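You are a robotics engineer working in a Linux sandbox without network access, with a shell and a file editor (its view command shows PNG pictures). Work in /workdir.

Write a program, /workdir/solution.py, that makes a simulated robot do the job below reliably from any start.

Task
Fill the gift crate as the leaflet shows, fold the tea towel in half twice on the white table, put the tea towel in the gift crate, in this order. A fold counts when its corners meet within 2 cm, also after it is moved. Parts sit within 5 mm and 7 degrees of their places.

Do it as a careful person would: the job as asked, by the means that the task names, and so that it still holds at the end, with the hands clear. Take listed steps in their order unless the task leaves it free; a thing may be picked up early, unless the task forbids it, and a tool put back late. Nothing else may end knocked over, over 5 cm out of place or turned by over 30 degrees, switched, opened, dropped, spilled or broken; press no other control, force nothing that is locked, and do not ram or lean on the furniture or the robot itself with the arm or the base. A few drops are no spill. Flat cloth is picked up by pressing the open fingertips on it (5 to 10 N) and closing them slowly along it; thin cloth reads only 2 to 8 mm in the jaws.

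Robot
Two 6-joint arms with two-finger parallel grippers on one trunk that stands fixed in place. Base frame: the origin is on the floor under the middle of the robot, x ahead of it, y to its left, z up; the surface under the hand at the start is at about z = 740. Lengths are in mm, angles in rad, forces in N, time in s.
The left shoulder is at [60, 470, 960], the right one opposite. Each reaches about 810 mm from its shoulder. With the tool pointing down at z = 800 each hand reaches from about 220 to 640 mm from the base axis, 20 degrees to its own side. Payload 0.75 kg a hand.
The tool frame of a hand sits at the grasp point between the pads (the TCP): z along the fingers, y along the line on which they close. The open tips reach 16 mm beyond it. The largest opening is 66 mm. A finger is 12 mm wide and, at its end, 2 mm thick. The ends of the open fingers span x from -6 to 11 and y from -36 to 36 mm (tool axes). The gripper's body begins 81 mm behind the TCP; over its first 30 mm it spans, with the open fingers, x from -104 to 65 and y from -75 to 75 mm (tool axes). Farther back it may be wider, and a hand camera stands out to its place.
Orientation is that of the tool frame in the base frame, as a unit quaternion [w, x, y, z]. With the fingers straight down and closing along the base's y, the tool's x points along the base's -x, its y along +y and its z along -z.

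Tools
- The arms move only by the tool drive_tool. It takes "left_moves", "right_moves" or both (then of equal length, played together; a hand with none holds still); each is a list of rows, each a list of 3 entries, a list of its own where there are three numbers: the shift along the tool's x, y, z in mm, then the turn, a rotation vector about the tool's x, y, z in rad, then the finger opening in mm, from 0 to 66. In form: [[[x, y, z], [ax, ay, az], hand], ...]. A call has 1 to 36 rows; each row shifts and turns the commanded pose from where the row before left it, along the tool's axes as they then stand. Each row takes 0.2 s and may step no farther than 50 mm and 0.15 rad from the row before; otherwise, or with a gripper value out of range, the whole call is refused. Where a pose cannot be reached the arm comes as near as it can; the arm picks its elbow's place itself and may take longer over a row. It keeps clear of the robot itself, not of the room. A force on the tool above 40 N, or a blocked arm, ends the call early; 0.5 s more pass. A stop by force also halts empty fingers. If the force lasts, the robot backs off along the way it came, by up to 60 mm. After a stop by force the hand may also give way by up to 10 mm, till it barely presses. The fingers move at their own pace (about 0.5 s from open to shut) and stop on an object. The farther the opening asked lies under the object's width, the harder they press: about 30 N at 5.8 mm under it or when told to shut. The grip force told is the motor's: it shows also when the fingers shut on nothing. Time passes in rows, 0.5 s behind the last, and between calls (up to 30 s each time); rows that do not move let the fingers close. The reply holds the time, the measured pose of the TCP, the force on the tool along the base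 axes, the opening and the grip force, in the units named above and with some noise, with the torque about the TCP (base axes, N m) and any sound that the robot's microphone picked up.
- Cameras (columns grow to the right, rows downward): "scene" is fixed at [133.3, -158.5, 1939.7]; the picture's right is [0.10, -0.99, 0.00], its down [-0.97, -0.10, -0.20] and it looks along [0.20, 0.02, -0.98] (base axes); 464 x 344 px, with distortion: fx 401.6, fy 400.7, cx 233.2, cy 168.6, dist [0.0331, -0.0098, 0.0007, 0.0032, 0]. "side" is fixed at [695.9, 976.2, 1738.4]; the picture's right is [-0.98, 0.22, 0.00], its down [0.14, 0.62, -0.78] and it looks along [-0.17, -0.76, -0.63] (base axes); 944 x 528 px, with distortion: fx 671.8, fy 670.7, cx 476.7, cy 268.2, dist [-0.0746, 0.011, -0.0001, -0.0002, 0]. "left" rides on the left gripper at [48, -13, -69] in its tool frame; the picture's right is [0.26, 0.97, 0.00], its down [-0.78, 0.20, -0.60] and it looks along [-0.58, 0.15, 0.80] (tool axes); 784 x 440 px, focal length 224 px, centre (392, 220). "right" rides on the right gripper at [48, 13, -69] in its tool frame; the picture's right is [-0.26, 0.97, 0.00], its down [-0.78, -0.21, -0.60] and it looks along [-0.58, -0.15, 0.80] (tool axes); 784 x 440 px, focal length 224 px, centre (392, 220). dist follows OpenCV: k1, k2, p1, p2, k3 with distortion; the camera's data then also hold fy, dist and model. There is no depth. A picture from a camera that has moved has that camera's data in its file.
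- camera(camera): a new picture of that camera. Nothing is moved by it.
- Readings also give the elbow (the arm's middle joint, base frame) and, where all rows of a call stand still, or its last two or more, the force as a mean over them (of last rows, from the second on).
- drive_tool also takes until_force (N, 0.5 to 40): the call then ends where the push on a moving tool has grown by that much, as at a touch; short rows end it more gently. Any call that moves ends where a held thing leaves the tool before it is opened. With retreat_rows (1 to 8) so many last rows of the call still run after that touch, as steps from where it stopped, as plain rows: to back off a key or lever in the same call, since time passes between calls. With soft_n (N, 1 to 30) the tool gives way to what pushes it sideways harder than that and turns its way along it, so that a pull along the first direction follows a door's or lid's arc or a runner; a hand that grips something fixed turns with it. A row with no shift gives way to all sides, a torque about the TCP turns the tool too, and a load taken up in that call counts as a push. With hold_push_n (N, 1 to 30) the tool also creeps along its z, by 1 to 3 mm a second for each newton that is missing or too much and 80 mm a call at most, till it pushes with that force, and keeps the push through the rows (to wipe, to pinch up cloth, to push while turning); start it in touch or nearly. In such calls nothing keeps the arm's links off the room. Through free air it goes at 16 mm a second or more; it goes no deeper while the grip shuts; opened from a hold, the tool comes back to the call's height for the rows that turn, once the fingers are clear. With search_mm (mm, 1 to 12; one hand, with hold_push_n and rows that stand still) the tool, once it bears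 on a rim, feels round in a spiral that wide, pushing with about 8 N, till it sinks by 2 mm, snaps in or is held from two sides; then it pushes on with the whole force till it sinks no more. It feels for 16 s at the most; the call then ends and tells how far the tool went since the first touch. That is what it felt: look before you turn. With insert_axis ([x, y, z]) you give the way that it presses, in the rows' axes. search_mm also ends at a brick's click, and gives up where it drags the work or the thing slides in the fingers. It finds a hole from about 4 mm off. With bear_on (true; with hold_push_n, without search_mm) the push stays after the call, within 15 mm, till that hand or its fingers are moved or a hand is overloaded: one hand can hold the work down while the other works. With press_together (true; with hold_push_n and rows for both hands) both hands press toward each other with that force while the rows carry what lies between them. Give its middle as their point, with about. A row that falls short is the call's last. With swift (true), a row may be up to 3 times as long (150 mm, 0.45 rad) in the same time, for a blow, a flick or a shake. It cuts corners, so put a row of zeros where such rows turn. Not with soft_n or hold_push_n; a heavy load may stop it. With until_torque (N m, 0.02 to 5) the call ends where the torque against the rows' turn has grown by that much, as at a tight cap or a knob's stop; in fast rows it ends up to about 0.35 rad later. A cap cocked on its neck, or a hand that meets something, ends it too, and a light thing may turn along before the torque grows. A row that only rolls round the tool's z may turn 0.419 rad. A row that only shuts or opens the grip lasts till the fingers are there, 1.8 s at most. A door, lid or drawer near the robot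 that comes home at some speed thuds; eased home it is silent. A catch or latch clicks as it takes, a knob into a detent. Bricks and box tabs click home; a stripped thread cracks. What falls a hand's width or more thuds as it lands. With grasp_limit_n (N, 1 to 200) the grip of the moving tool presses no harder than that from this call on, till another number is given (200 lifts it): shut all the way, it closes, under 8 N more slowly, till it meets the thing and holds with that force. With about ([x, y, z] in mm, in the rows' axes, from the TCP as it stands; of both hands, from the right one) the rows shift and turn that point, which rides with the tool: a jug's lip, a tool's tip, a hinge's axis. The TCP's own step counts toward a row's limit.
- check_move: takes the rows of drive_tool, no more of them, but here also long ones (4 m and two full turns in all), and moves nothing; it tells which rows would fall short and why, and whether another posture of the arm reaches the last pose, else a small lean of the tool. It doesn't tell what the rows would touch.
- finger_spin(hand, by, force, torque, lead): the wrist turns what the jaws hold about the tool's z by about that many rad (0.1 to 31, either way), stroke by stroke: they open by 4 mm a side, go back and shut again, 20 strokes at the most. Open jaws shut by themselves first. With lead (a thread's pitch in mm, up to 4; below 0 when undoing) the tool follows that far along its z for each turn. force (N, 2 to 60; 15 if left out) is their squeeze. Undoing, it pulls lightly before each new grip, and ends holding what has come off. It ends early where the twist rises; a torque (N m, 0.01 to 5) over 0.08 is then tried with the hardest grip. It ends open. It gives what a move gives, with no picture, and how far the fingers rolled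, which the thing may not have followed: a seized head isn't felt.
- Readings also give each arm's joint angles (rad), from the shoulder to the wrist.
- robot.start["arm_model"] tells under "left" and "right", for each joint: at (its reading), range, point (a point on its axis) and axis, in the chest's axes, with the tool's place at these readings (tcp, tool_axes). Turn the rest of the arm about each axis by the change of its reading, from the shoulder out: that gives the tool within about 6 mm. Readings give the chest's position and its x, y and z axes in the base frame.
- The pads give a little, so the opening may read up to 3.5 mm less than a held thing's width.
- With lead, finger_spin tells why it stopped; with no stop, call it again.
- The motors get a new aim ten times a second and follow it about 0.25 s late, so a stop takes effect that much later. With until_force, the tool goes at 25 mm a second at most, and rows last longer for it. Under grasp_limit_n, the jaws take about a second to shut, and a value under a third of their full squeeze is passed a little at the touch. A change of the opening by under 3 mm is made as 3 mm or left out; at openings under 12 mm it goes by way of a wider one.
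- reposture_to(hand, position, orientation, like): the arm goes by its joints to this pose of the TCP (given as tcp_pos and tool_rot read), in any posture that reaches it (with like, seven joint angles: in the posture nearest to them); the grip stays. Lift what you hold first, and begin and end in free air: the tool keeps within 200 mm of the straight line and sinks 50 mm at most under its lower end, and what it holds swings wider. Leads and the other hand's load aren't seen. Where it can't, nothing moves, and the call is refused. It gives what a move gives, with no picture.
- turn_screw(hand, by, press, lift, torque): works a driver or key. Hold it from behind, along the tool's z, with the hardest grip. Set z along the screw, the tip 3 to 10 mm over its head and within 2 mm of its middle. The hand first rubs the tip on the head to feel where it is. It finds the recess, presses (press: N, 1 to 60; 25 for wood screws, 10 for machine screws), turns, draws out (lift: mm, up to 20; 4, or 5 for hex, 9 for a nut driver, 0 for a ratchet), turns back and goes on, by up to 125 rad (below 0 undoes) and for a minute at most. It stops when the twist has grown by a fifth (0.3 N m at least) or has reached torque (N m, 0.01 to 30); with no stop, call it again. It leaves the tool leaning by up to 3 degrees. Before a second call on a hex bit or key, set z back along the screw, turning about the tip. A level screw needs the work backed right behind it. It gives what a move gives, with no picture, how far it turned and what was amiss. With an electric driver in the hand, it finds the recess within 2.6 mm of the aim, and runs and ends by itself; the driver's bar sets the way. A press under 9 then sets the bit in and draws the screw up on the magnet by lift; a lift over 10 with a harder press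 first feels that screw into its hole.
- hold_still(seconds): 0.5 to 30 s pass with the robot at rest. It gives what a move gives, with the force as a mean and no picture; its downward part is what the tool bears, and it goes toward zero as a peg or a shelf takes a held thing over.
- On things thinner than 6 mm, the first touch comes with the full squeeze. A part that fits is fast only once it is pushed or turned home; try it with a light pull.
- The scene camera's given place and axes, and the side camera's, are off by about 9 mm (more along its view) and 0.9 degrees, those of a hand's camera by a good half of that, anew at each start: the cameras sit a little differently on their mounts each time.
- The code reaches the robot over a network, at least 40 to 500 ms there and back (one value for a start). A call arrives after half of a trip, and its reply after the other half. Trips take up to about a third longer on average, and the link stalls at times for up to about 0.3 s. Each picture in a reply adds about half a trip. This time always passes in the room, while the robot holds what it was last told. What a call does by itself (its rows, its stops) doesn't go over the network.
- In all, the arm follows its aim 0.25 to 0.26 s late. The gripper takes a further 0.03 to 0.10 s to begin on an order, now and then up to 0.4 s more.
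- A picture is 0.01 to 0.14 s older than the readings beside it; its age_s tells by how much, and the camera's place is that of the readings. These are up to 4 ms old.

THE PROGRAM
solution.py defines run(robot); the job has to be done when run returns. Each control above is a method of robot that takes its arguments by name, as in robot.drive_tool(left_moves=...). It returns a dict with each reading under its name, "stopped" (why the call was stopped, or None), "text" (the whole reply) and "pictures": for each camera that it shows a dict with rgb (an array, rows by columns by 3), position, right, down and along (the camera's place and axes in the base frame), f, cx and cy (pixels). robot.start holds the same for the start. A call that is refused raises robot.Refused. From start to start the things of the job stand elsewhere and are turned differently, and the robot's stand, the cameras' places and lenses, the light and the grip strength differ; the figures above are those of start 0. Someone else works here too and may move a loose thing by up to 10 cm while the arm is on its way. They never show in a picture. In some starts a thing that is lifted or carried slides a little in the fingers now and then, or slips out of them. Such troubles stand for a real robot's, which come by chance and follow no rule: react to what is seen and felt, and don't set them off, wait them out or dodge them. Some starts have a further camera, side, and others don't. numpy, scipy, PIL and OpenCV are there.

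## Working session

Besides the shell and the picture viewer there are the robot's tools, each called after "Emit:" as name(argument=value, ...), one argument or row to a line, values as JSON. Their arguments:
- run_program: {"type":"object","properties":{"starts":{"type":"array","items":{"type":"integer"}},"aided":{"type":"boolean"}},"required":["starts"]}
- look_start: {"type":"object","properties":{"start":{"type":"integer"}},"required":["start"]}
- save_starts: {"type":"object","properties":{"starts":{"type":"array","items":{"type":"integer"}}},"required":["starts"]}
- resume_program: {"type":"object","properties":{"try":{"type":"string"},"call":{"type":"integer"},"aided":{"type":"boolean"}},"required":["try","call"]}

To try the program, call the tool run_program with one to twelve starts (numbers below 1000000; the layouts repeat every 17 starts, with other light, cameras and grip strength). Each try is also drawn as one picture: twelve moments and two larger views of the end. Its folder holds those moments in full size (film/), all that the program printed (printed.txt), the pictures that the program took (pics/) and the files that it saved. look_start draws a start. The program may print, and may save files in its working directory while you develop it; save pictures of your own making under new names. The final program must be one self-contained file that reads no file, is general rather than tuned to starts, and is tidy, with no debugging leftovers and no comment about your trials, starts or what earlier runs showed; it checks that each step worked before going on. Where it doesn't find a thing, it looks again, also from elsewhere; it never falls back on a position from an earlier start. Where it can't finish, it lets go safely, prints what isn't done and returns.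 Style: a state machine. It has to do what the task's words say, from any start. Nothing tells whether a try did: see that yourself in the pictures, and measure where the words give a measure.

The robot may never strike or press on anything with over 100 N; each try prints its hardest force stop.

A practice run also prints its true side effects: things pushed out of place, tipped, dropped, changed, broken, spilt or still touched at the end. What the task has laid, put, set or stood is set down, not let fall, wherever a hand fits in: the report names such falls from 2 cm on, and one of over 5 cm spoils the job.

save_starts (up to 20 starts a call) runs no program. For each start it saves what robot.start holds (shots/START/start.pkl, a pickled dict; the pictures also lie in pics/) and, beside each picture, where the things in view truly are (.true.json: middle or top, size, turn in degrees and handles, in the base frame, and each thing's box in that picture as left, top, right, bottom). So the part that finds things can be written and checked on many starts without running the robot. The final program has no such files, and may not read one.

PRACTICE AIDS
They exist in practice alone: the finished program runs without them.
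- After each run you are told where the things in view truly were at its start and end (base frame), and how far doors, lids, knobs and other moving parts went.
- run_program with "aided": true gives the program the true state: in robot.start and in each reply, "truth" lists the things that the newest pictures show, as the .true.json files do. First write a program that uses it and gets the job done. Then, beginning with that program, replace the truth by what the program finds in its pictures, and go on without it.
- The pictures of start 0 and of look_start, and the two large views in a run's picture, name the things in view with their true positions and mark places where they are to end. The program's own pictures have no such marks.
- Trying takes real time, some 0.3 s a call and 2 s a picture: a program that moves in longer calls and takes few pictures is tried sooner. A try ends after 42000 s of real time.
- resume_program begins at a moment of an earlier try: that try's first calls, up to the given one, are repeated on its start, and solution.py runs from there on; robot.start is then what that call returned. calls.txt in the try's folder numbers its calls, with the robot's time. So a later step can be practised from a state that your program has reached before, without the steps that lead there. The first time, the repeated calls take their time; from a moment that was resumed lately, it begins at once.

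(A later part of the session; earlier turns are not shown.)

View /workdir/tmp/a.png

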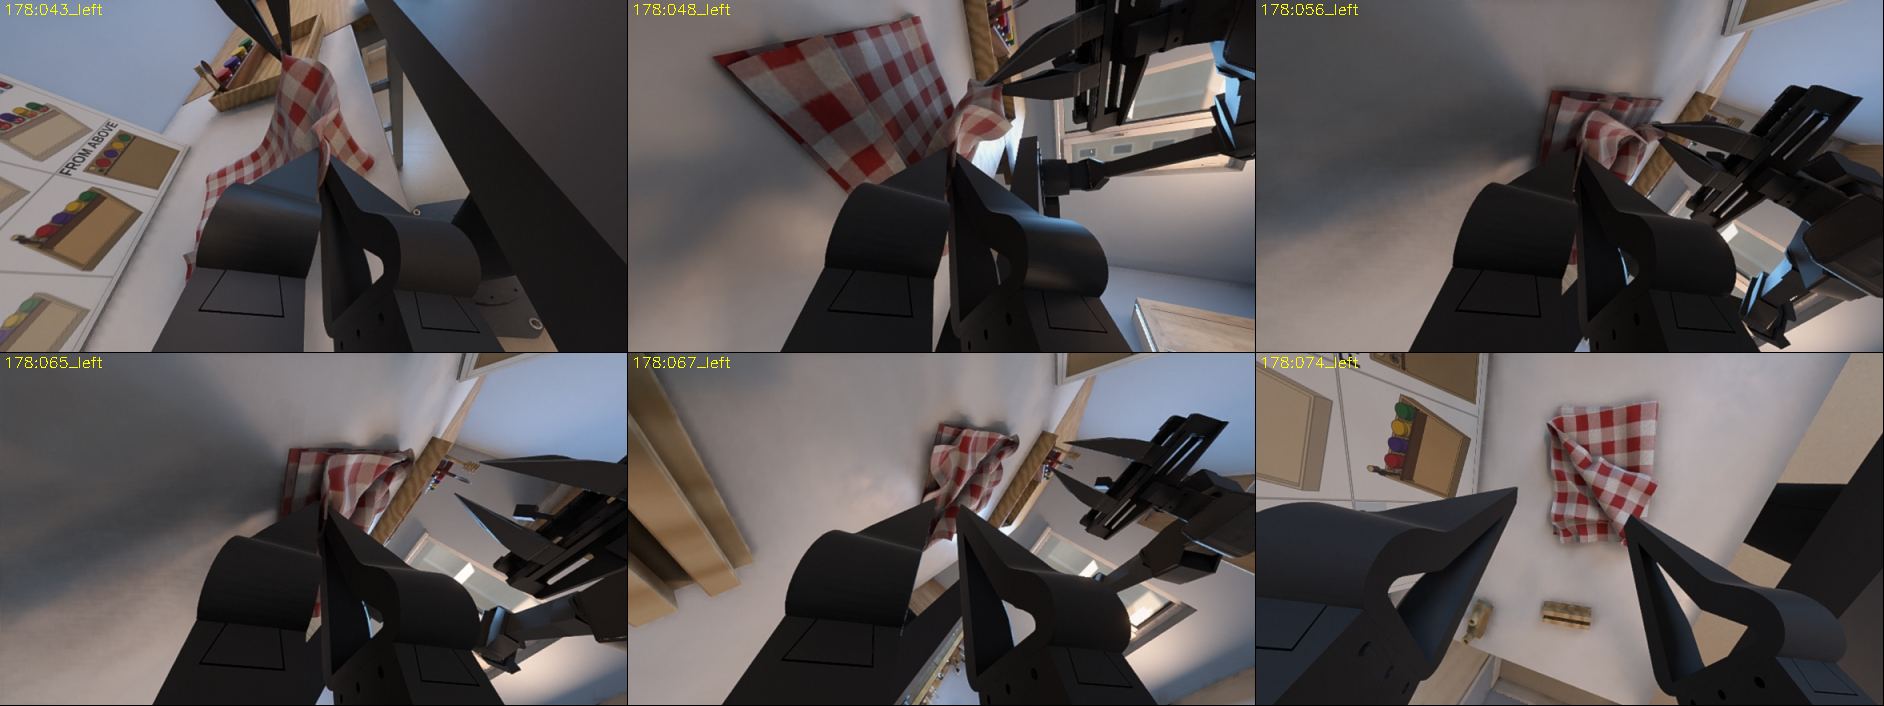

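```bash
cd /workdir; wc -l src/*.py; ls exp tmp | head -120
```

```text
   178 src/a_geom.py
   240 src/b_view.py
   217 src/c_arm.py
   210 src/d_rig.py
   247 src/e_models.py
   220 src/f_plan.py
   273 src/g_bench.py
   500 src/h_fill.py
   736 src/i_towel.py
   106 src/j_job.py
  2927 total
exp:
aid.py
cm.py
core0.py
crate0.py
dev.py
e1.py
e2.py
e3.py
e4.py
e5.py
e6.py
full.py
logger.py
nt.py
p1.py
p2.py
p3.py
q1.py
q2.py
q3.py
q4.py
q5.py
q6.py
q7.py
r1.py
res.py
res1.py
s1.py
t1.py
t2.py
v1.py
v2.py
w1.py
x1.py

tmp:
a.png
b.png
c1.py
cal.pkl
cm.py
crop.py
cs.py
d1.py
d2.py
dh.py
dim.py
dry.txt
e.py
f1.py
f1.txt
f2.py
f2.txt
f3.py
f4.py
fake.py
fake3.py
fc.py
fing.pkl
fits.pkl
fits2.pkl
fs.sh
hang.py
hs.py
i_towel_022.py
i_towel_023.py
i_towel_027.py
i_towel_038.py
i_towel_039.py
i_towel_046.py
i_towel_old.py
jr.py
lay.pkl
leaf.pkl
lg.py
ly.py
m1.py
m2.py
m3.py
o.txt
o1.txt
o2.txt
p1.py
pick.py
pl2.py
plan.py
plans.py
r16.py
sc.py
se.py
sh.py
smoke.py
sol_dry.py
src_044
src_048
src_049
src_050
src_050b
src_051
st.py
sz.py
t.py
t1.py
t2.py
th.py
tipv.py
top.py
tr.py
turn.py
tv.py
w2.py
wf.py
zm.py
```

```bash
cd /workdir; cat src/i_towel.py
```

```text
# --------------------------------------------------------------------------
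# The tea towel. It is lifted by its corners so that its own weight straightens it.
# --------------------------------------------------------------------------

TOWEL_WIDTH, TOWEL_LENGTH = 300.0, 420.0
DIAGONAL = math.hypot(TOWEL_WIDTH, TOWEL_LENGTH)
NIP = vec(8, 0, 16.5)  # where the fingertips hold cloth, in the tool frame
AJAR = 36.0  # the usual opening before a pinch
CLOTH = 1.1  # the least opening that cloth gives

Corner = collections.namedtuple("Corner", "tip inward blunt", defaults=[0.0])
# The fingers meet at `point`. One of them may stand there from the start, while the other begins
# in the direction `away` from it, and `drop` lower: on the bare table, to push several layers up.
Pinch = collections.namedtuple("Pinch", "point yaws opening away drop thickest", defaults=[vec(0, 0, 0), 0.0, OPEN])
# Pinches of the left and the right hand, given along the two edges of a corner.
FLAT_PINCHES = Pinch(vec(21, 45, 0), [0], AJAR, -EY), Pinch(vec(45, 21, 0), [math.pi / 2], AJAR, -EX)
DOUBLE_PINCHES = Pinch(vec(28, 40, 0), [0], 52, -EY, 1.6, 5.5), Pinch(vec(40, 30, 0), [math.pi / 2], 52, -EX, 1.6, 6.5)
FOURFOLD_BITE = 48.0


def tips(arm):
    return apply(arm.pose, NIP)


def tips_at(point, R):
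    return pose(point - R @ NIP, R)


def opened(T, pinch, opening):
    """The pose of a hand at an opening, if its fingers meet at T."""
    away, point = np.sign(T[:3, 1] @ pinch.away) * T[:3, 1], apply(T, NIP)
    roll = rot(pinch.drop / max(opening, 18) * np.cross(UP, away))
    return tips_at(point + roll @ away * max(opening, 4) / 2, roll @ T[:3, :3])


def slanted(T, away):
    """The pose from which a corner that dangles from the fingers comes down on T pointing `away`."""
    return tips_at(apply(T, NIP) + 7 * away + 8 * UP, rot(0.5 * np.cross(away, UP)) @ T[:3, :3])


def push(arm, T, force, slide):
    """How far beyond T to send a soft arm, so that it presses straight down while it slides.

    It is softer the farther it reaches, and digs in when it slides outward.
    """
    back = at_height(arm.shoulder - T[:3, 3], 0)
    depth = force * (norm(back) / 480) ** 2 * (1 + 0.5 * unit(back) @ slide / max(norm(slide), 1))
    return max(depth, 3) * (0.57 * unit(back) - UP)


def mirrored(pinch):
    """The same pinch of a corner that lies the other side up."""
    return pinch._replace(point=pinch.point[[1, 0, 2]], yaws=np.subtract(math.pi / 2, pinch.yaws), away=pinch.away[[1, 0, 2]])


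def at_corner(corner, pinch):
    yaw = heading(corner.inward) - math.pi / 4
    return pinch._replace(point=apply(level(corner.tip, yaw), pinch.point), yaws=np.add(pinch.yaws, yaw),
                          away=rot(yaw * UP) @ pinch.away)


def crossing(lines):
    """The point nearest to some lines, each given by two points, and how far the farthest passes from it."""
    across = [np.eye(3) - np.outer(unit(b - a), unit(b - a)) for a, b in lines]
    point = np.linalg.lstsq(sum(across), sum(M @ a for M, (a, _) in zip(across, lines)), rcond=None)[0]
    return point, max(norm(M @ (point - a)) for M, (a, _) in zip(across, lines))


def corner_of(points, outward):
    """The corner of a patch that lies farthest in a direction: the tightest right angle around it."""
    tip = points[(points @ outward).argmax()]
    close = points[np.linalg.norm(points - tip, axis=1) < 60] - tip
    wedges = []
    for angle in heading(-close.mean(0)) + np.linspace(-0.5, 0.5, 41):
        normals = np.array([toward(angle - math.pi / 4), toward(angle + math.pi / 4)])
        apex = (close @ normals.T).max(0) @ normals
        wedges.append((norm(apex) + 5 * norm(toward(angle) + unit(close.mean(0))), apex, -toward(angle)))
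    _, apex, inward = cheapest(wedges)
    return Corner(at_height(tip + apex * min(1, 6 / (norm(apex) + 1e-6)), TABLE), inward, norm(apex))


def squared(left, right):
    """The two corners of an edge, each pointing as that edge demands."""
    along = unit(left.tip - right.tip)
    across = np.cross(along, UP) * np.sign(left.inward[0] + right.inward[0])
    return [corner._replace(inward=unit(across - side * along)) for corner, side in ((left, 1), (right, -1))]


def edge(middle, width, facing=1):
    """The left and right corner of an edge that faces the robot, or with `facing` -1 away from it."""
    return [Corner(middle + side * width / 2 * EY, unit((facing, -side, 0))) for side in (1, -1)]


def lie_flat(corners):
    """Whether the corners of a short edge are sharp and as far apart as they should be."""
    return abs(norm(corners[0].tip - corners[1].tip) - TOWEL_WIDTH) < 22 and max(corner.blunt for corner in corners) < 19


def glide(paths, goals, step):
    """Extend paths in step with each other: the fingertips go straight while the wrists turn evenly."""
    rows = math.ceil(max(norm(gap(path.end, goals[path.arm]) * (1, 1, 1, 150, 150, 150)) for path in paths) / step + 0.01)
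    return [path.glide(goals[path.arm], NIP, rows) for path in paths]


class Hands:
    """The two hands as they deal with cloth."""

    def __init__(self, bench):
        self.bench = bench
        self.left, self.right = bench.arms
        self.yaws = {}  # for each hand that holds the towel, how it is turned

    def obstacles(self):
        return [(ROOM, pose(-20 * UP)), (STAND, pose())] + self.bench.things()

    def hold_poses(self, arm, point, yaw, before, steady=None):
        """(cost, pose) for the ways to hold the fingertips at a point, if need be with a `steady` lean."""
        way = heading(point - arm.shoulder)
        for lean, to, turn in itertools.product(np.arange(0, 1.45, 0.12), (way, way - 0.5, way + 0.5, yaw), (0, -0.4, 0.4)):
            T = tips_at(point, downward(yaw + turn, lean, to))
            tilt = abs(lean - 0.35) if steady is None else 8 * norm(T[:3, 2] - downward(yaw, steady)[:, 2])
            yield arm.strain(T) + tilt + 5 * abs(turn) + 2 * norm(gap(before, T)[3:]), T

    def pinch_poses(self, arm, pinch):
        """(cost, pose) for the ways to have the fingertips meet on the table, best at one of the pinch's yaws."""
        layers = max(pinch.drop, 0)
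        for yaw, turn, lean in itertools.product(pinch.yaws, np.arange(-3, 4) * 0.2, np.arange(-0.36, 1, 0.12)):
            T = tips_at(pinch.point + (2 + layers / 2 + max(3 * lean, -9 * lean)) * UP, downward(yaw + turn, lean))
            above = shifted(opened(T, pinch, pinch.opening), 50 * UP)
            yield arm.strain(T) + arm.strain(above) / 3 + abs(lean - 0.4) + (layers + 3 * (lean < 0.1)) * abs(lean - 0.12) + 8 * turn ** 2, T

    def choose(self, offers, before=None, opening=AJAR):
        """One pose from each arm's offers: the cheapest that keep clear of the room and of the other hand.

        The hands also keep clear of each other on their way from the poses `before`.
        """
        shape = hand(opening)
        obstacles = self.obstacles() + [(shape, shifted(arm.pose, -sink * UP))
                                        for arm in self.bench.arms if arm not in offers for sink in (0, 30, 60)]
        ranked = [sorted((option for option in offer if option[0] < math.inf), key=lambda option: option[0])
                  for offer in offers.values()]
        clear = [itertools.islice((option for option in options if clearance(shape, option[1], obstacles, 13) > 12), 40)
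                 for options in ranked]

        def apart(poses, share=0.0):
            first, *others = [nudged(T, share * gap(T, earlier)) for T, earlier in zip(poses, before or poses)]
            return clearance(shape, first, [(shape, T) for T in others])
        for choice in sorted(itertools.product(*clear), key=lambda choice: sum(cost for cost, _ in choice)):
            poses = [T for _, T in choice]
            if apart(poses) > 24 and min(apart(poses, 0.35), apart(poses, 0.65)) > 12:
                return dict(zip(offers, poses))
        raise Trouble("the hands cannot get there")

    def play(self, *paths):
        """Cloth that shifts in the fingers may stop a call, so go on for as long as they still feel it."""
        for _ in range(8):
            stopped = self.bench.run(*paths)
            if any(arm.width < CLOTH for arm in self.yaws):
                raise Trouble("it has left the fingers")
            if not stopped:
                return
            if "left the tool" not in stopped:
                break
        raise Trouble(stopped)

    def draw(self, *stops, step=28.0, rest=0, steady=None):
        """Take the hands that hold the towel through stops, each a point for every such hand, the left first."""
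        paths = [Path(arm) for arm in self.bench.arms if arm in self.yaws]
        for points in stops:
            begins = [apply(path.end, NIP) for path in paths]
            turns = [wrap(self.yaws[path.arm] + path.arm.outward * 0.7) - wrap(tool_yaw(path.end) + path.arm.outward * 0.7)
                     for path in paths]
            legs = math.ceil(max(*map(norm, np.subtract(points, begins) / 150), *map(abs, turns)) + 0.01)
            for left in np.linspace(1, 0, legs + 1)[1:]:
                offers = {path.arm: self.hold_poses(path.arm, point + left * (begin - point),
                                                    self.yaws[path.arm] - left * turn, path.end, steady)
                          for path, point, begin, turn in zip(paths, points, begins, turns)}
                glide(paths, self.choose(offers, [path.end for path in paths]), step)
        self.play(*(path.wait(rest) for path in paths))
        dbg('  drew', [path.arm.width for path in paths], *[tips(path.arm).round() for path in paths], '|', *own())  # DEV

    def aim(self, pinches):
        """For each arm, the pose at which its fingers meet in a pinch."""
        goals = self.choose({arm: self.pinch_poses(arm, pinch) for arm, pinch in pinches.items()})
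        dbg('  aim', *[(arm.side, apply(T, NIP).round(), round(tool_yaw(T) / DEG), round(math.acos(-T[2, 2]) / DEG)) for arm, T in goals.items()])  # DEV
        return goals

    def hover(self, poses, height=20.0, step=16.0):
        self.play(*glide([Path(arm) for arm in poses], {arm: shifted(T, height * UP) for arm, T in poses.items()}, step))

    def pressing(self, steps, force, approaches=None):
        """Come close to the cloth. Gives paths that press the fingertips on it and go through (pose, opening) steps."""
        self.hover({arm: stops[0][0] for arm, stops in steps.items()} | (approaches or {}))
        self.bench.settle(*steps, tries=1)
        paths = []
        for arm, stops in steps.items():
            poses = [T for T, _ in stops]
            pushes = [push(arm, T, force, slide) for T, slide in zip(poses, np.gradient([apply(T, NIP) for T in poses], axis=0))]
            paths.append(Path(arm).line(poses[0], 5).by(pushes[0], 5))
            for i, (T, opening) in enumerate(stops[1:], 1):
                paths[-1].open(opening).add(shifted(T, pushes[i] - i / len(stops) * UP))
        return paths

    def pinch(self, pinches, force=9.0):
        """Pinch the cloth up. The hands that catch it are noted in `yaws`."""
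        goals = self.aim(pinches)
        steps = {arm: [(opened(goals[arm], pinch, opening), opening) for opening in (*np.arange(pinch.opening, 13, -4), 0)]
                 for arm, pinch in pinches.items()}
        for arm, ((T, opening), *_) in reversed(steps.items()):
            self.bench.go(arm, shifted(T, 55 * UP), opening)
        paths = self.pressing(steps, force)
        with contextlib.suppress(Trouble):  # thick cloth may push back too hard
            self.play(*paths)
        dbg('  pressed', *[(arm.width, arm.grasp, (tips(arm) - apply(T, NIP)).round(), round(arm.force[2])) for arm, T in goals.items()], *own())  # DEV
        # Fingers that the table has held back shut fully only on a new order.
        self.play(*(Path(arm).open(0).line(T, 10).open(4).wait(1).open(0).wait(1) for arm, T in goals.items()))
        for roll in (0.3, -0.3, 0.45):  # a crease that stands across the jaws props them open until it is tipped over
            propped = {arm: T for arm, T in goals.items() if arm.width > pinches[arm].thickest}
            if propped: [self.bench.look(arm) for arm in propped]; dbg('  propped', roll, [arm.width for arm in goals])  # DEV
            self.play(*(Path(arm).open(arm.width + 10).wait(1).line(tips_at(apply(T, NIP) + UP, T[:3, :3] @ rot(roll * EX)), 20)
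                        .open(0).wait(1).line(T, 20) for arm, T in propped.items()))
        self.play(*(Path(arm).by(30 * UP, 10) for arm in goals))
        self.yaws.update({arm: tool_yaw(T) for arm, T in goals.items() if arm.width > CLOTH})
        [self.bench.look(arm) for arm in goals]; dbg('  lifted', [arm.width for arm in goals], *own())  # DEV

    def unpinch(self, pinches, dangling=False):
        """Set the cloth down and open the fingers: the inner one holds it, the outer one brushes the pinch flat."""
        goals = {arm: shifted(T, UP) for arm, T in self.aim(pinches).items()}
        approaches = {arm: slanted(T, pinches[arm].away) for arm, T in goals.items() if dangling}
        paths = self.pressing({arm: [(opened(goals[arm], pinch._replace(drop=-1), opening), opening)
                                     for opening in (0, *np.arange(14, pinch.opening + 4, 5))]
                               for arm, pinch in pinches.items()}, 3.0,
                              {arm: T for arm, T in approaches.items() if arm.strain(shifted(T, 20 * UP)) < math.inf})
        self.yaws = {}
        self.play(*paths)
        [self.bench.look(arm) for arm in goals]; dbg('  opened', *[g6(gap(arm.goal, arm.pose)) for arm in goals], *own(), gaps())  # DEV
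        self.play(*(Path(arm).by(24 * UP, 8).by(-50 * arm.goal[:3, 2], 25) for arm in goals))
        [self.bench.look(arm) for arm in goals]  # DEV

    def release(self, *arms):
        self.yaws = {arm: yaw for arm, yaw in self.yaws.items() if arm not in arms}
        away = {arm: unit(UP - 2 * arm.goal[:3, 2]) for arm in arms}
        self.play(*(Path(arm).open(AJAR).wait(1).by(24 * away[arm], 8).by(45 * away[arm], 25) for arm in arms))

    def pat(self, walks):
        """Chase the slack out of the cloth: each hand presses its shut fingertips on some points in turn."""
        paths = []
        for arm, points in walks.items():
            poses = [tips_at(point + 4 * UP, arm.goal[:3, :3]) for point in points]
            paths.append(Path(arm).open(0).wait(2).line(pose(at_height(poses[0][:3, 3], arm.goal[2, 3]), arm.goal[:3, :3]), rows=4))
            paths[-1].line(shifted(poses[0], 10 * UP), rows=4)
            for T in poses:
                paths[-1].add(shifted(T, 10 * UP)).add(shifted(T, push(arm, T, 4, 0 * UP))).wait(1).add(shifted(T, 12 * UP))
        self.play(*(path.by(45 * UP, 15) for path in paths))
        [self.bench.look(arm) for arm in walks]; dbg('  patted', *[arm.width for arm in walks], *own(), stack())  # DEV

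    def shove(self, places, spots):
        """Slide the flat towel through some places, with each hand's fingertips pressed on a spot of it."""
< truncated lines 261-473 >
...t), self.abreast(far, y, height), step=22)
        for _ in range(3):
            view = self.bench.look()
            lack = self.site[0] - np.percentile(self.patch(view)[:, 0], 0.2)
            dbg('  laid', far, height, lack)  # DEV
            if lack < 20 or height > hanging - 70:
                break
            height += min(lack, 45)
            self.draw(self.abreast(far, y, height), step=15)
        return view

    def find_end(self, view):
        """Find the corners of the end that trails over the table. Tells whether they lie flat."""
        x = np.percentile(self.patch(view)[:, 0], 3)
        seen = [self.corner_in(view, corner) for corner in edge(vec(x, *self.site[1:]), TOWEL_WIDTH)]
        (left, left_clear), (right, right_clear) = seen
        if left_clear and not right_clear:
            right = Corner(left.tip + TOWEL_WIDTH * toward(heading(left.inward) - math.pi / 4), EX)
        elif right_clear and not left_clear:
            left = Corner(right.tip + TOWEL_WIDTH * toward(heading(right.inward) + math.pi / 4), EX)
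        self.corners = squared(left, right)
        return lie_flat(self.corners)

    def take_edge(self):
        """Held along its diagonal, the towel trails its other two corners over the table. Pinch the right one."""
        y = self.span / 2 - 130
        points = self.patch(self.lay(y, TOWEL_WIDTH * TOWEL_LENGTH / DIAGONAL))
        inward = unit((1, 0.4, 0))
        peak = Corner(points[(points @ inward).argmin()], inward)
        self.draw([vec(tips(self.left)[0], self.site[1] + 175, TABLE + 45), tips(self.right)])
        self.release(self.left)
        for extra in (0, 6, 12):
            peak = self.find_corner(self.left, Corner(peak.tip, inward), 60)
            yaws = heading(peak.inward) + vec(-135, -45, 45, 135) * DEG
            self.pinch({self.left: Pinch(peak.tip + (33 + extra) * peak.inward, yaws, 34 + extra)})
            if self.left in self.yaws:
                break
        else:
            raise Trouble("the fingers do not catch it")
        self.yaws = {self.left: max(-1.6, self.yaws[self.left] - 0.8), self.right: 0.9}
        self.draw([at_height(tips(arm), TABLE + 200) for arm in self.bench.arms], self.abreast(100, 0, TOWEL_LENGTH - 10, 205))
        self.span = self.stretch(TOWEL_WIDTH - 30) - 10
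        return State.SPREAD if self.span > TOWEL_WIDTH - 85 else self.hang_again()

    def hang_again(self):
        """The towel is twisted or held by a long edge: let it hang from the left hand's corner alone."""
        self.hangs += 1
        if self.hangs > 3:
            raise Trouble("it does not lie flat")
        self.draw(self.abreast(80, 0, TOWEL_LENGTH - 20), step=35)
        self.swaps, self.flips, self.pinches = 0, 0, {}
        return self.pass_to(self.left, 80, 0, 330)

    def pass_to(self, keeper, x, y, height):
        """Raise the hand that keeps the towel, and let the other one go."""
        other, slope = self.bench.other(keeper), self.span / 2.2 * unit((0, 1, keeper.outward))
        self.draw([self.site + (x, y, height) + side * slope for side in (1, -1)], step=35)
        self.release(other)
        self.bench.withdraw(other, vec(0, 120 * other.outward, 40), 40)
        return State.TAKE_DIAGONAL

    def spread(self):
        """Lay the towel's lower end down. Unless all four corners are fit for the fold, take it by that end next."""
        if self.find_end(self.lay(0, TOWEL_LENGTH - 45)) and self.pinches:
            return State.FIRST_FOLD
        left, right = (corner.tip for corner in self.corners)
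        self.flips += 1
        if self.flips > 3 or abs(norm(left - right) - TOWEL_WIDTH + 30) > 70 or (left + right)[0] / 2 > self.site[0] + 120:
            return self.hang_again()
        far = self.farthest(240, 0)
        self.draw(self.abreast(far, 0, 70), self.abreast(far - 35, 0, 22))
        self.release(*self.bench.arms)
        return State.TAKE_END

    def take_corners(self, corners, pinches):
        """Pinch the two corners of an edge, with a wider bite where that fails, and note how they are held."""
        for extra in (0, 3, 6):
            todo = {}
            for arm, corner, pinch in zip(self.bench.arms, corners, pinches):
                if arm not in self.yaws:
                    self.pinches[arm] = pinch._replace(point=pinch.point + extra * (vec(1, 1, 0) - pinch.away), opening=pinch.opening + extra)
                    todo[arm] = at_corner(self.find_corner(arm, corner, 60) if extra else corner, self.pinches[arm])
            self.pinch(todo)
            for arm in todo.keys() & self.yaws.keys():
                self.pinches[arm] = self.pinches[arm]._replace(yaws=self.pinches[arm].yaws + (self.yaws[arm] - todo[arm].yaws))
            if len(self.yaws) == 2:
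                self.span = norm(tips(self.left) - tips(self.right))
                return
        raise Trouble("the fingers do not catch it")

    def meeting(self, corners, short=0.0):
        """The pinches that put the held corners on these, or `short` of them."""
        shift = short * unit(corners[0].inward + corners[1].inward)
        return {arm: at_corner(corner._replace(tip=corner.tip + shift), self.pinches[arm])
                for arm, corner in zip(self.bench.arms, corners)}

    def take_end(self):
        corners = squared(*map(self.find_corner, self.bench.arms, self.corners))
        self.take_corners(corners, FLAT_PINCHES)
        if not lie_flat(corners):
            self.pinches = {}
        self.draw(self.abreast(90, 0, 250), self.abreast(80, 0, TOWEL_LENGTH), step=32)
        return State.SPREAD

    def follow_corners(self):
        """Look with both hands at the corners that lie under them. Gives how far the left one has moved."""
        before = self.corners
        seen = [self.corner_in(self.bench.look(arm), corner, 22) for arm, corner in zip(self.bench.arms, before)]
        self.corners = squared(*(close if clear else rough for (close, clear), rough in zip(seen, before)))
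        return self.corners[0].tip - before[0].tip

    def check_fold(self, size):
        bench = self.bench
        bench.park()
        sides = sorted(cv2.minAreaRect(self.patch(bench.look())[:, :2].astype(np.float32))[1])
        dbg('FOLDED', np.round(sides), *own(), stack()); portrait(self, size[0] < 200)  # DEV
        if abs(np.subtract(sides, size) - 5).max() > 28:
            raise Trouble("the fold is not even")

    def over(self, short, height):
        """Where the hands are on their way to the corners that lie."""
        return [pinch.point + height * UP for pinch in self.meeting(self.corners, short).values()]

    def first_fold(self):
        behind = (tips(self.left) - self.over(0, 0)[0])[0]
        self.draw(self.over(min(behind, 165), 125), self.over(60, 55), step=18)
        self.hover(self.aim(self.meeting(self.corners, 18)), 32)
        self.follow_corners()
        # The cloth gathers between the hands. Some of that is of use on the right, where the second fold evens it out.
        left, right = self.corners
        pinches = self.meeting([left._replace(tip=left.tip + 9 * unit(left.tip - right.tip)), right], -2)
        self.unpinch(pinches, dangling=True)
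        dbg('F1 unpinched', stack())  # DEV
        self.pat({arm: [pinch.point + along * pinch.away for along in (5, 15, 25, 35)] for arm, pinch in pinches.items()})
        self.check_fold((TOWEL_LENGTH / 2, TOWEL_WIDTH))
        return State.TURN_TOWEL

    def placed(self, depth):
        """The pose of the towel's middle, with x pointing from its corners to the last fold."""
        left, right = self.corners
        ahead = unit(left.inward + right.inward)
        return level((left.tip + right.tip + depth * ahead) / 2, heading(ahead))

    def find_edge(self, middle, width, facing):
        return squared(*(self.find_corner(arm, corner, 70) for arm, corner in zip(self.bench.arms, edge(middle, width, facing))))

    def turn_towel(self):
        """Give the folded towel a quarter turn on the table, and take it by its near end."""
        pivot, middle = self.site + 130 * EX, vec(max(self.site[0] - 5, 278) + TOWEL_WIDTH / 2, *self.site[1:])
        places = [self.placed(TOWEL_LENGTH / 2), level(pivot, -0.4), level(pivot, -1.1)]
        for _ in range(3):
            self.shove([*places, level(middle, -1.5)], [vec(-70, 90, 4), vec(70, -90, 4)])
            self.corners = self.find_edge(middle - TOWEL_WIDTH / 2 * EX, TOWEL_LENGTH / 2, 1)
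            places = [self.placed(TOWEL_WIDTH) @ level((0, 0, 0), -math.pi / 2)]
            if min(corner.tip[0] for corner in self.corners) > 255 and abs(heading(places[0][:3, 1])) < 0.25:
                break
        self.take_corners(self.corners, DOUBLE_PINCHES)
        return State.SECOND_FOLD

    def far_corners(self):
        view = self.bench.look()
        middle = vec(np.percentile(self.patch(view)[:, 0], 99), (tips(self.left) + tips(self.right))[1] / 2, TABLE)
        return squared(*(self.corner_in(view, corner, 50)[0] for corner in edge(middle, TOWEL_LENGTH / 2, -1)))

    def second_fold(self):
        """Draw the towel nearer, which shows how much of it the fingers have taken in, and fold it away from the robot."""
        self.draw(self.over(-30, 30), step=12, steady=0.4)
        dbg('F2 low', [round(norm((c.tip - tips(a))[:2])) for a, c in zip(self.bench.arms, self.far_corners())], stack())  # DEV
        self.draw(self.over(-75, 110), step=14, steady=0.4)
        self.corners = self.far_corners()
        for arm, corner in zip(self.bench.arms, self.corners):
            pinch = mirrored(self.pinches[arm])
            bite = np.clip(252 - norm((corner.tip - tips(arm))[:2]), 22, 55)
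            self.pinches[arm] = pinch._replace(point=pinch.point - (bite + pinch.point @ pinch.away) * pinch.away)
            dbg('F2 bite', bite)  # DEV
        self.draw(self.over(110, 105), self.over(48, 58), step=14, steady=0.4)
        self.hover(self.aim(self.meeting(self.corners, 18)), 32)
        self.follow_corners()
        for _ in range(3):  # the lower half may slide ahead as the upper one comes down
            pinches = self.meeting(self.corners, -4)
            goals, ahead = self.aim(pinches), pinches[self.left].away
            self.hover(goals, 32)
            self.hover(goals, 6, 8)
            self.bench.settle(*goals, tries=1)
            slid = self.follow_corners() @ ahead
            dbg('F2 set', slid, *own(), stack())  # DEV
            if slid < 5:
                break
            self.hover(goals, 45)
        else:
            self.hover(goals, 6, 8)
        self.unroll(ahead)
        self.check_fold((TOWEL_WIDTH / 2, TOWEL_LENGTH / 2))
        return State.TAKE_FOLDED

    def unroll(self, ahead):
        """Let go of an edge that is rolled up in the fingers, push the roll over, and pat it flat."""
        arms, self.yaws = self.bench.arms, {}
        self.play(*(Path(arm).open(30).by(13 * ahead, 7).by(24 * ahead + 14 * UP, 9).by(55 * UP, 20) for arm in arms))
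        self.bench.look(self.left); dbg('F2 opened', stack())  # DEV
        for inward, walk in ((25, range(-75, -20, 10)), (12, range(-40, 0, 12))):
            self.pat({arm: [corner.tip + along * ahead + inward * corner.inward for along in walk] for arm, corner in zip(arms, self.corners)})

    def entry(self):
        """The way into the crate, and the towel's length along it if it is to fit."""
        crate = self.bench.crate
        turn = max(QUARTERS, key=lambda turn: -(crate @ turn)[1, 0])
        return (crate @ turn)[:3, 0], (TOWEL_LENGTH if abs(turn[0, 0]) > 0.5 else TOWEL_WIDTH) / 2

    def take_folded(self):
        """Take all four layers at the middle of the folded edge that is to go first."""
        bench, arm = self.bench, self.right
        bench.follow_crate()
        place, (_, length) = self.placed(TOWEL_WIDTH / 2), self.entry()
        self.leading, skew = (place[:3, 1], 0.3) if length > TOWEL_WIDTH / 2 else (place[:3, 0], 0)
        brink = place[:3, 3] + length / 2 * self.leading
        points = bench.towel_points(bench.peek(arm, brink, 200, lean=0.2), near(pose(brink), 60), 1.0, TABLE + 5) - brink
        beyond = points[abs(points @ np.cross(UP, self.leading)) < 25] @ self.leading
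        if len(beyond) < 300 or beyond.max() > 45:
            raise Trouble("it is not where it was")
        brink += np.percentile(beyond, 99) * self.leading
        dbg('  brink', brink.round(), np.percentile(beyond, 99))  # DEV
        away = rot(skew * UP) @ self.leading
        self.pinch({arm: Pinch(brink - FOURFOLD_BITE * self.leading, [heading(away) + math.pi / 2], 64, away, 3.0)})
        if not self.yaws:
            raise Trouble("the fingers do not catch it")
        return State.STOW

    def stow(self):
        """Tow the towel over the table and the crate's rim, so that its layers stay on each other."""
        bench, arm = self.bench, self.right
        way, length = self.entry()
        over_jars = way @ bench.crate[:3, 1] < -0.5
        middle = apply(bench.crate, (14 * over_jars, (Crate.SLOT - 3 - Crate.INNER) / 2, 0))
        height, bar = (Crate.RIM + 23 * over_jars + length / 6) * UP, 0.65 * (length - FOURFOLD_BITE)
        skew, lean = self.yaws[arm] - heading(self.leading), math.acos(-arm.goal[2, 2])

        # The towel follows the hand like a trailer, whose axle is to come in line before the crate.
        ends = [at_height(tips(arm), TABLE) - bar * self.leading, middle - 180 * way]
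        axle = CubicHermiteSpline([0, 1], ends, norm(ends[1] - ends[0]) * np.array([self.leading, way]))
        for share in (0.15, 0.4, 0.7, 1):
            ahead = unit(axle(share, 1))
            self.yaws[arm] = heading(ahead) + skew
            self.draw([axle(share) + bar * ahead + min(1, 0.6 + share) * height], step=14, steady=lean)
            bench.look(arm); dbg('TOW', stack())  # DEV
        end = middle + (length / 2 - FOURFOLD_BITE + 6) * way
        self.draw([end - 14 * way + height], step=12, steady=lean)
        bench.look(arm); dbg('IN', *apply(inv(bench.crate), own()).round(), stack())  # DEV
        self.unpinch({arm: Pinch(end + (Crate.FLOOR + 4) * UP, [self.yaws[arm]], 40, way)})
        dbg('STOWED', *apply(inv(bench.crate), own()).round(), stack()); portrait(self, True, True)  # DEV
        return State.INSPECT

    def rescue_towel(self):
        """Put down what the hands still hold, and begin anew."""
        self.yaws = {arm: yaw for arm, yaw in self.yaws.items() if arm.width > CLOTH}
        for arm in self.bench.arms:
            if arm not in self.yaws:
                self.release(arm)
                self.bench.move(self.bench.aside(arm))
        if self.yaws:
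            apart = 140 if len(self.yaws) > 1 else 1
            self.draw(*(self.abreast(x, -30, z, apart)[:len(self.yaws)] for x, z in ((170, 400), (150, 250), (40, 45))))
            self.release(*self.yaws)
        return State.LIFT_TOWEL
```

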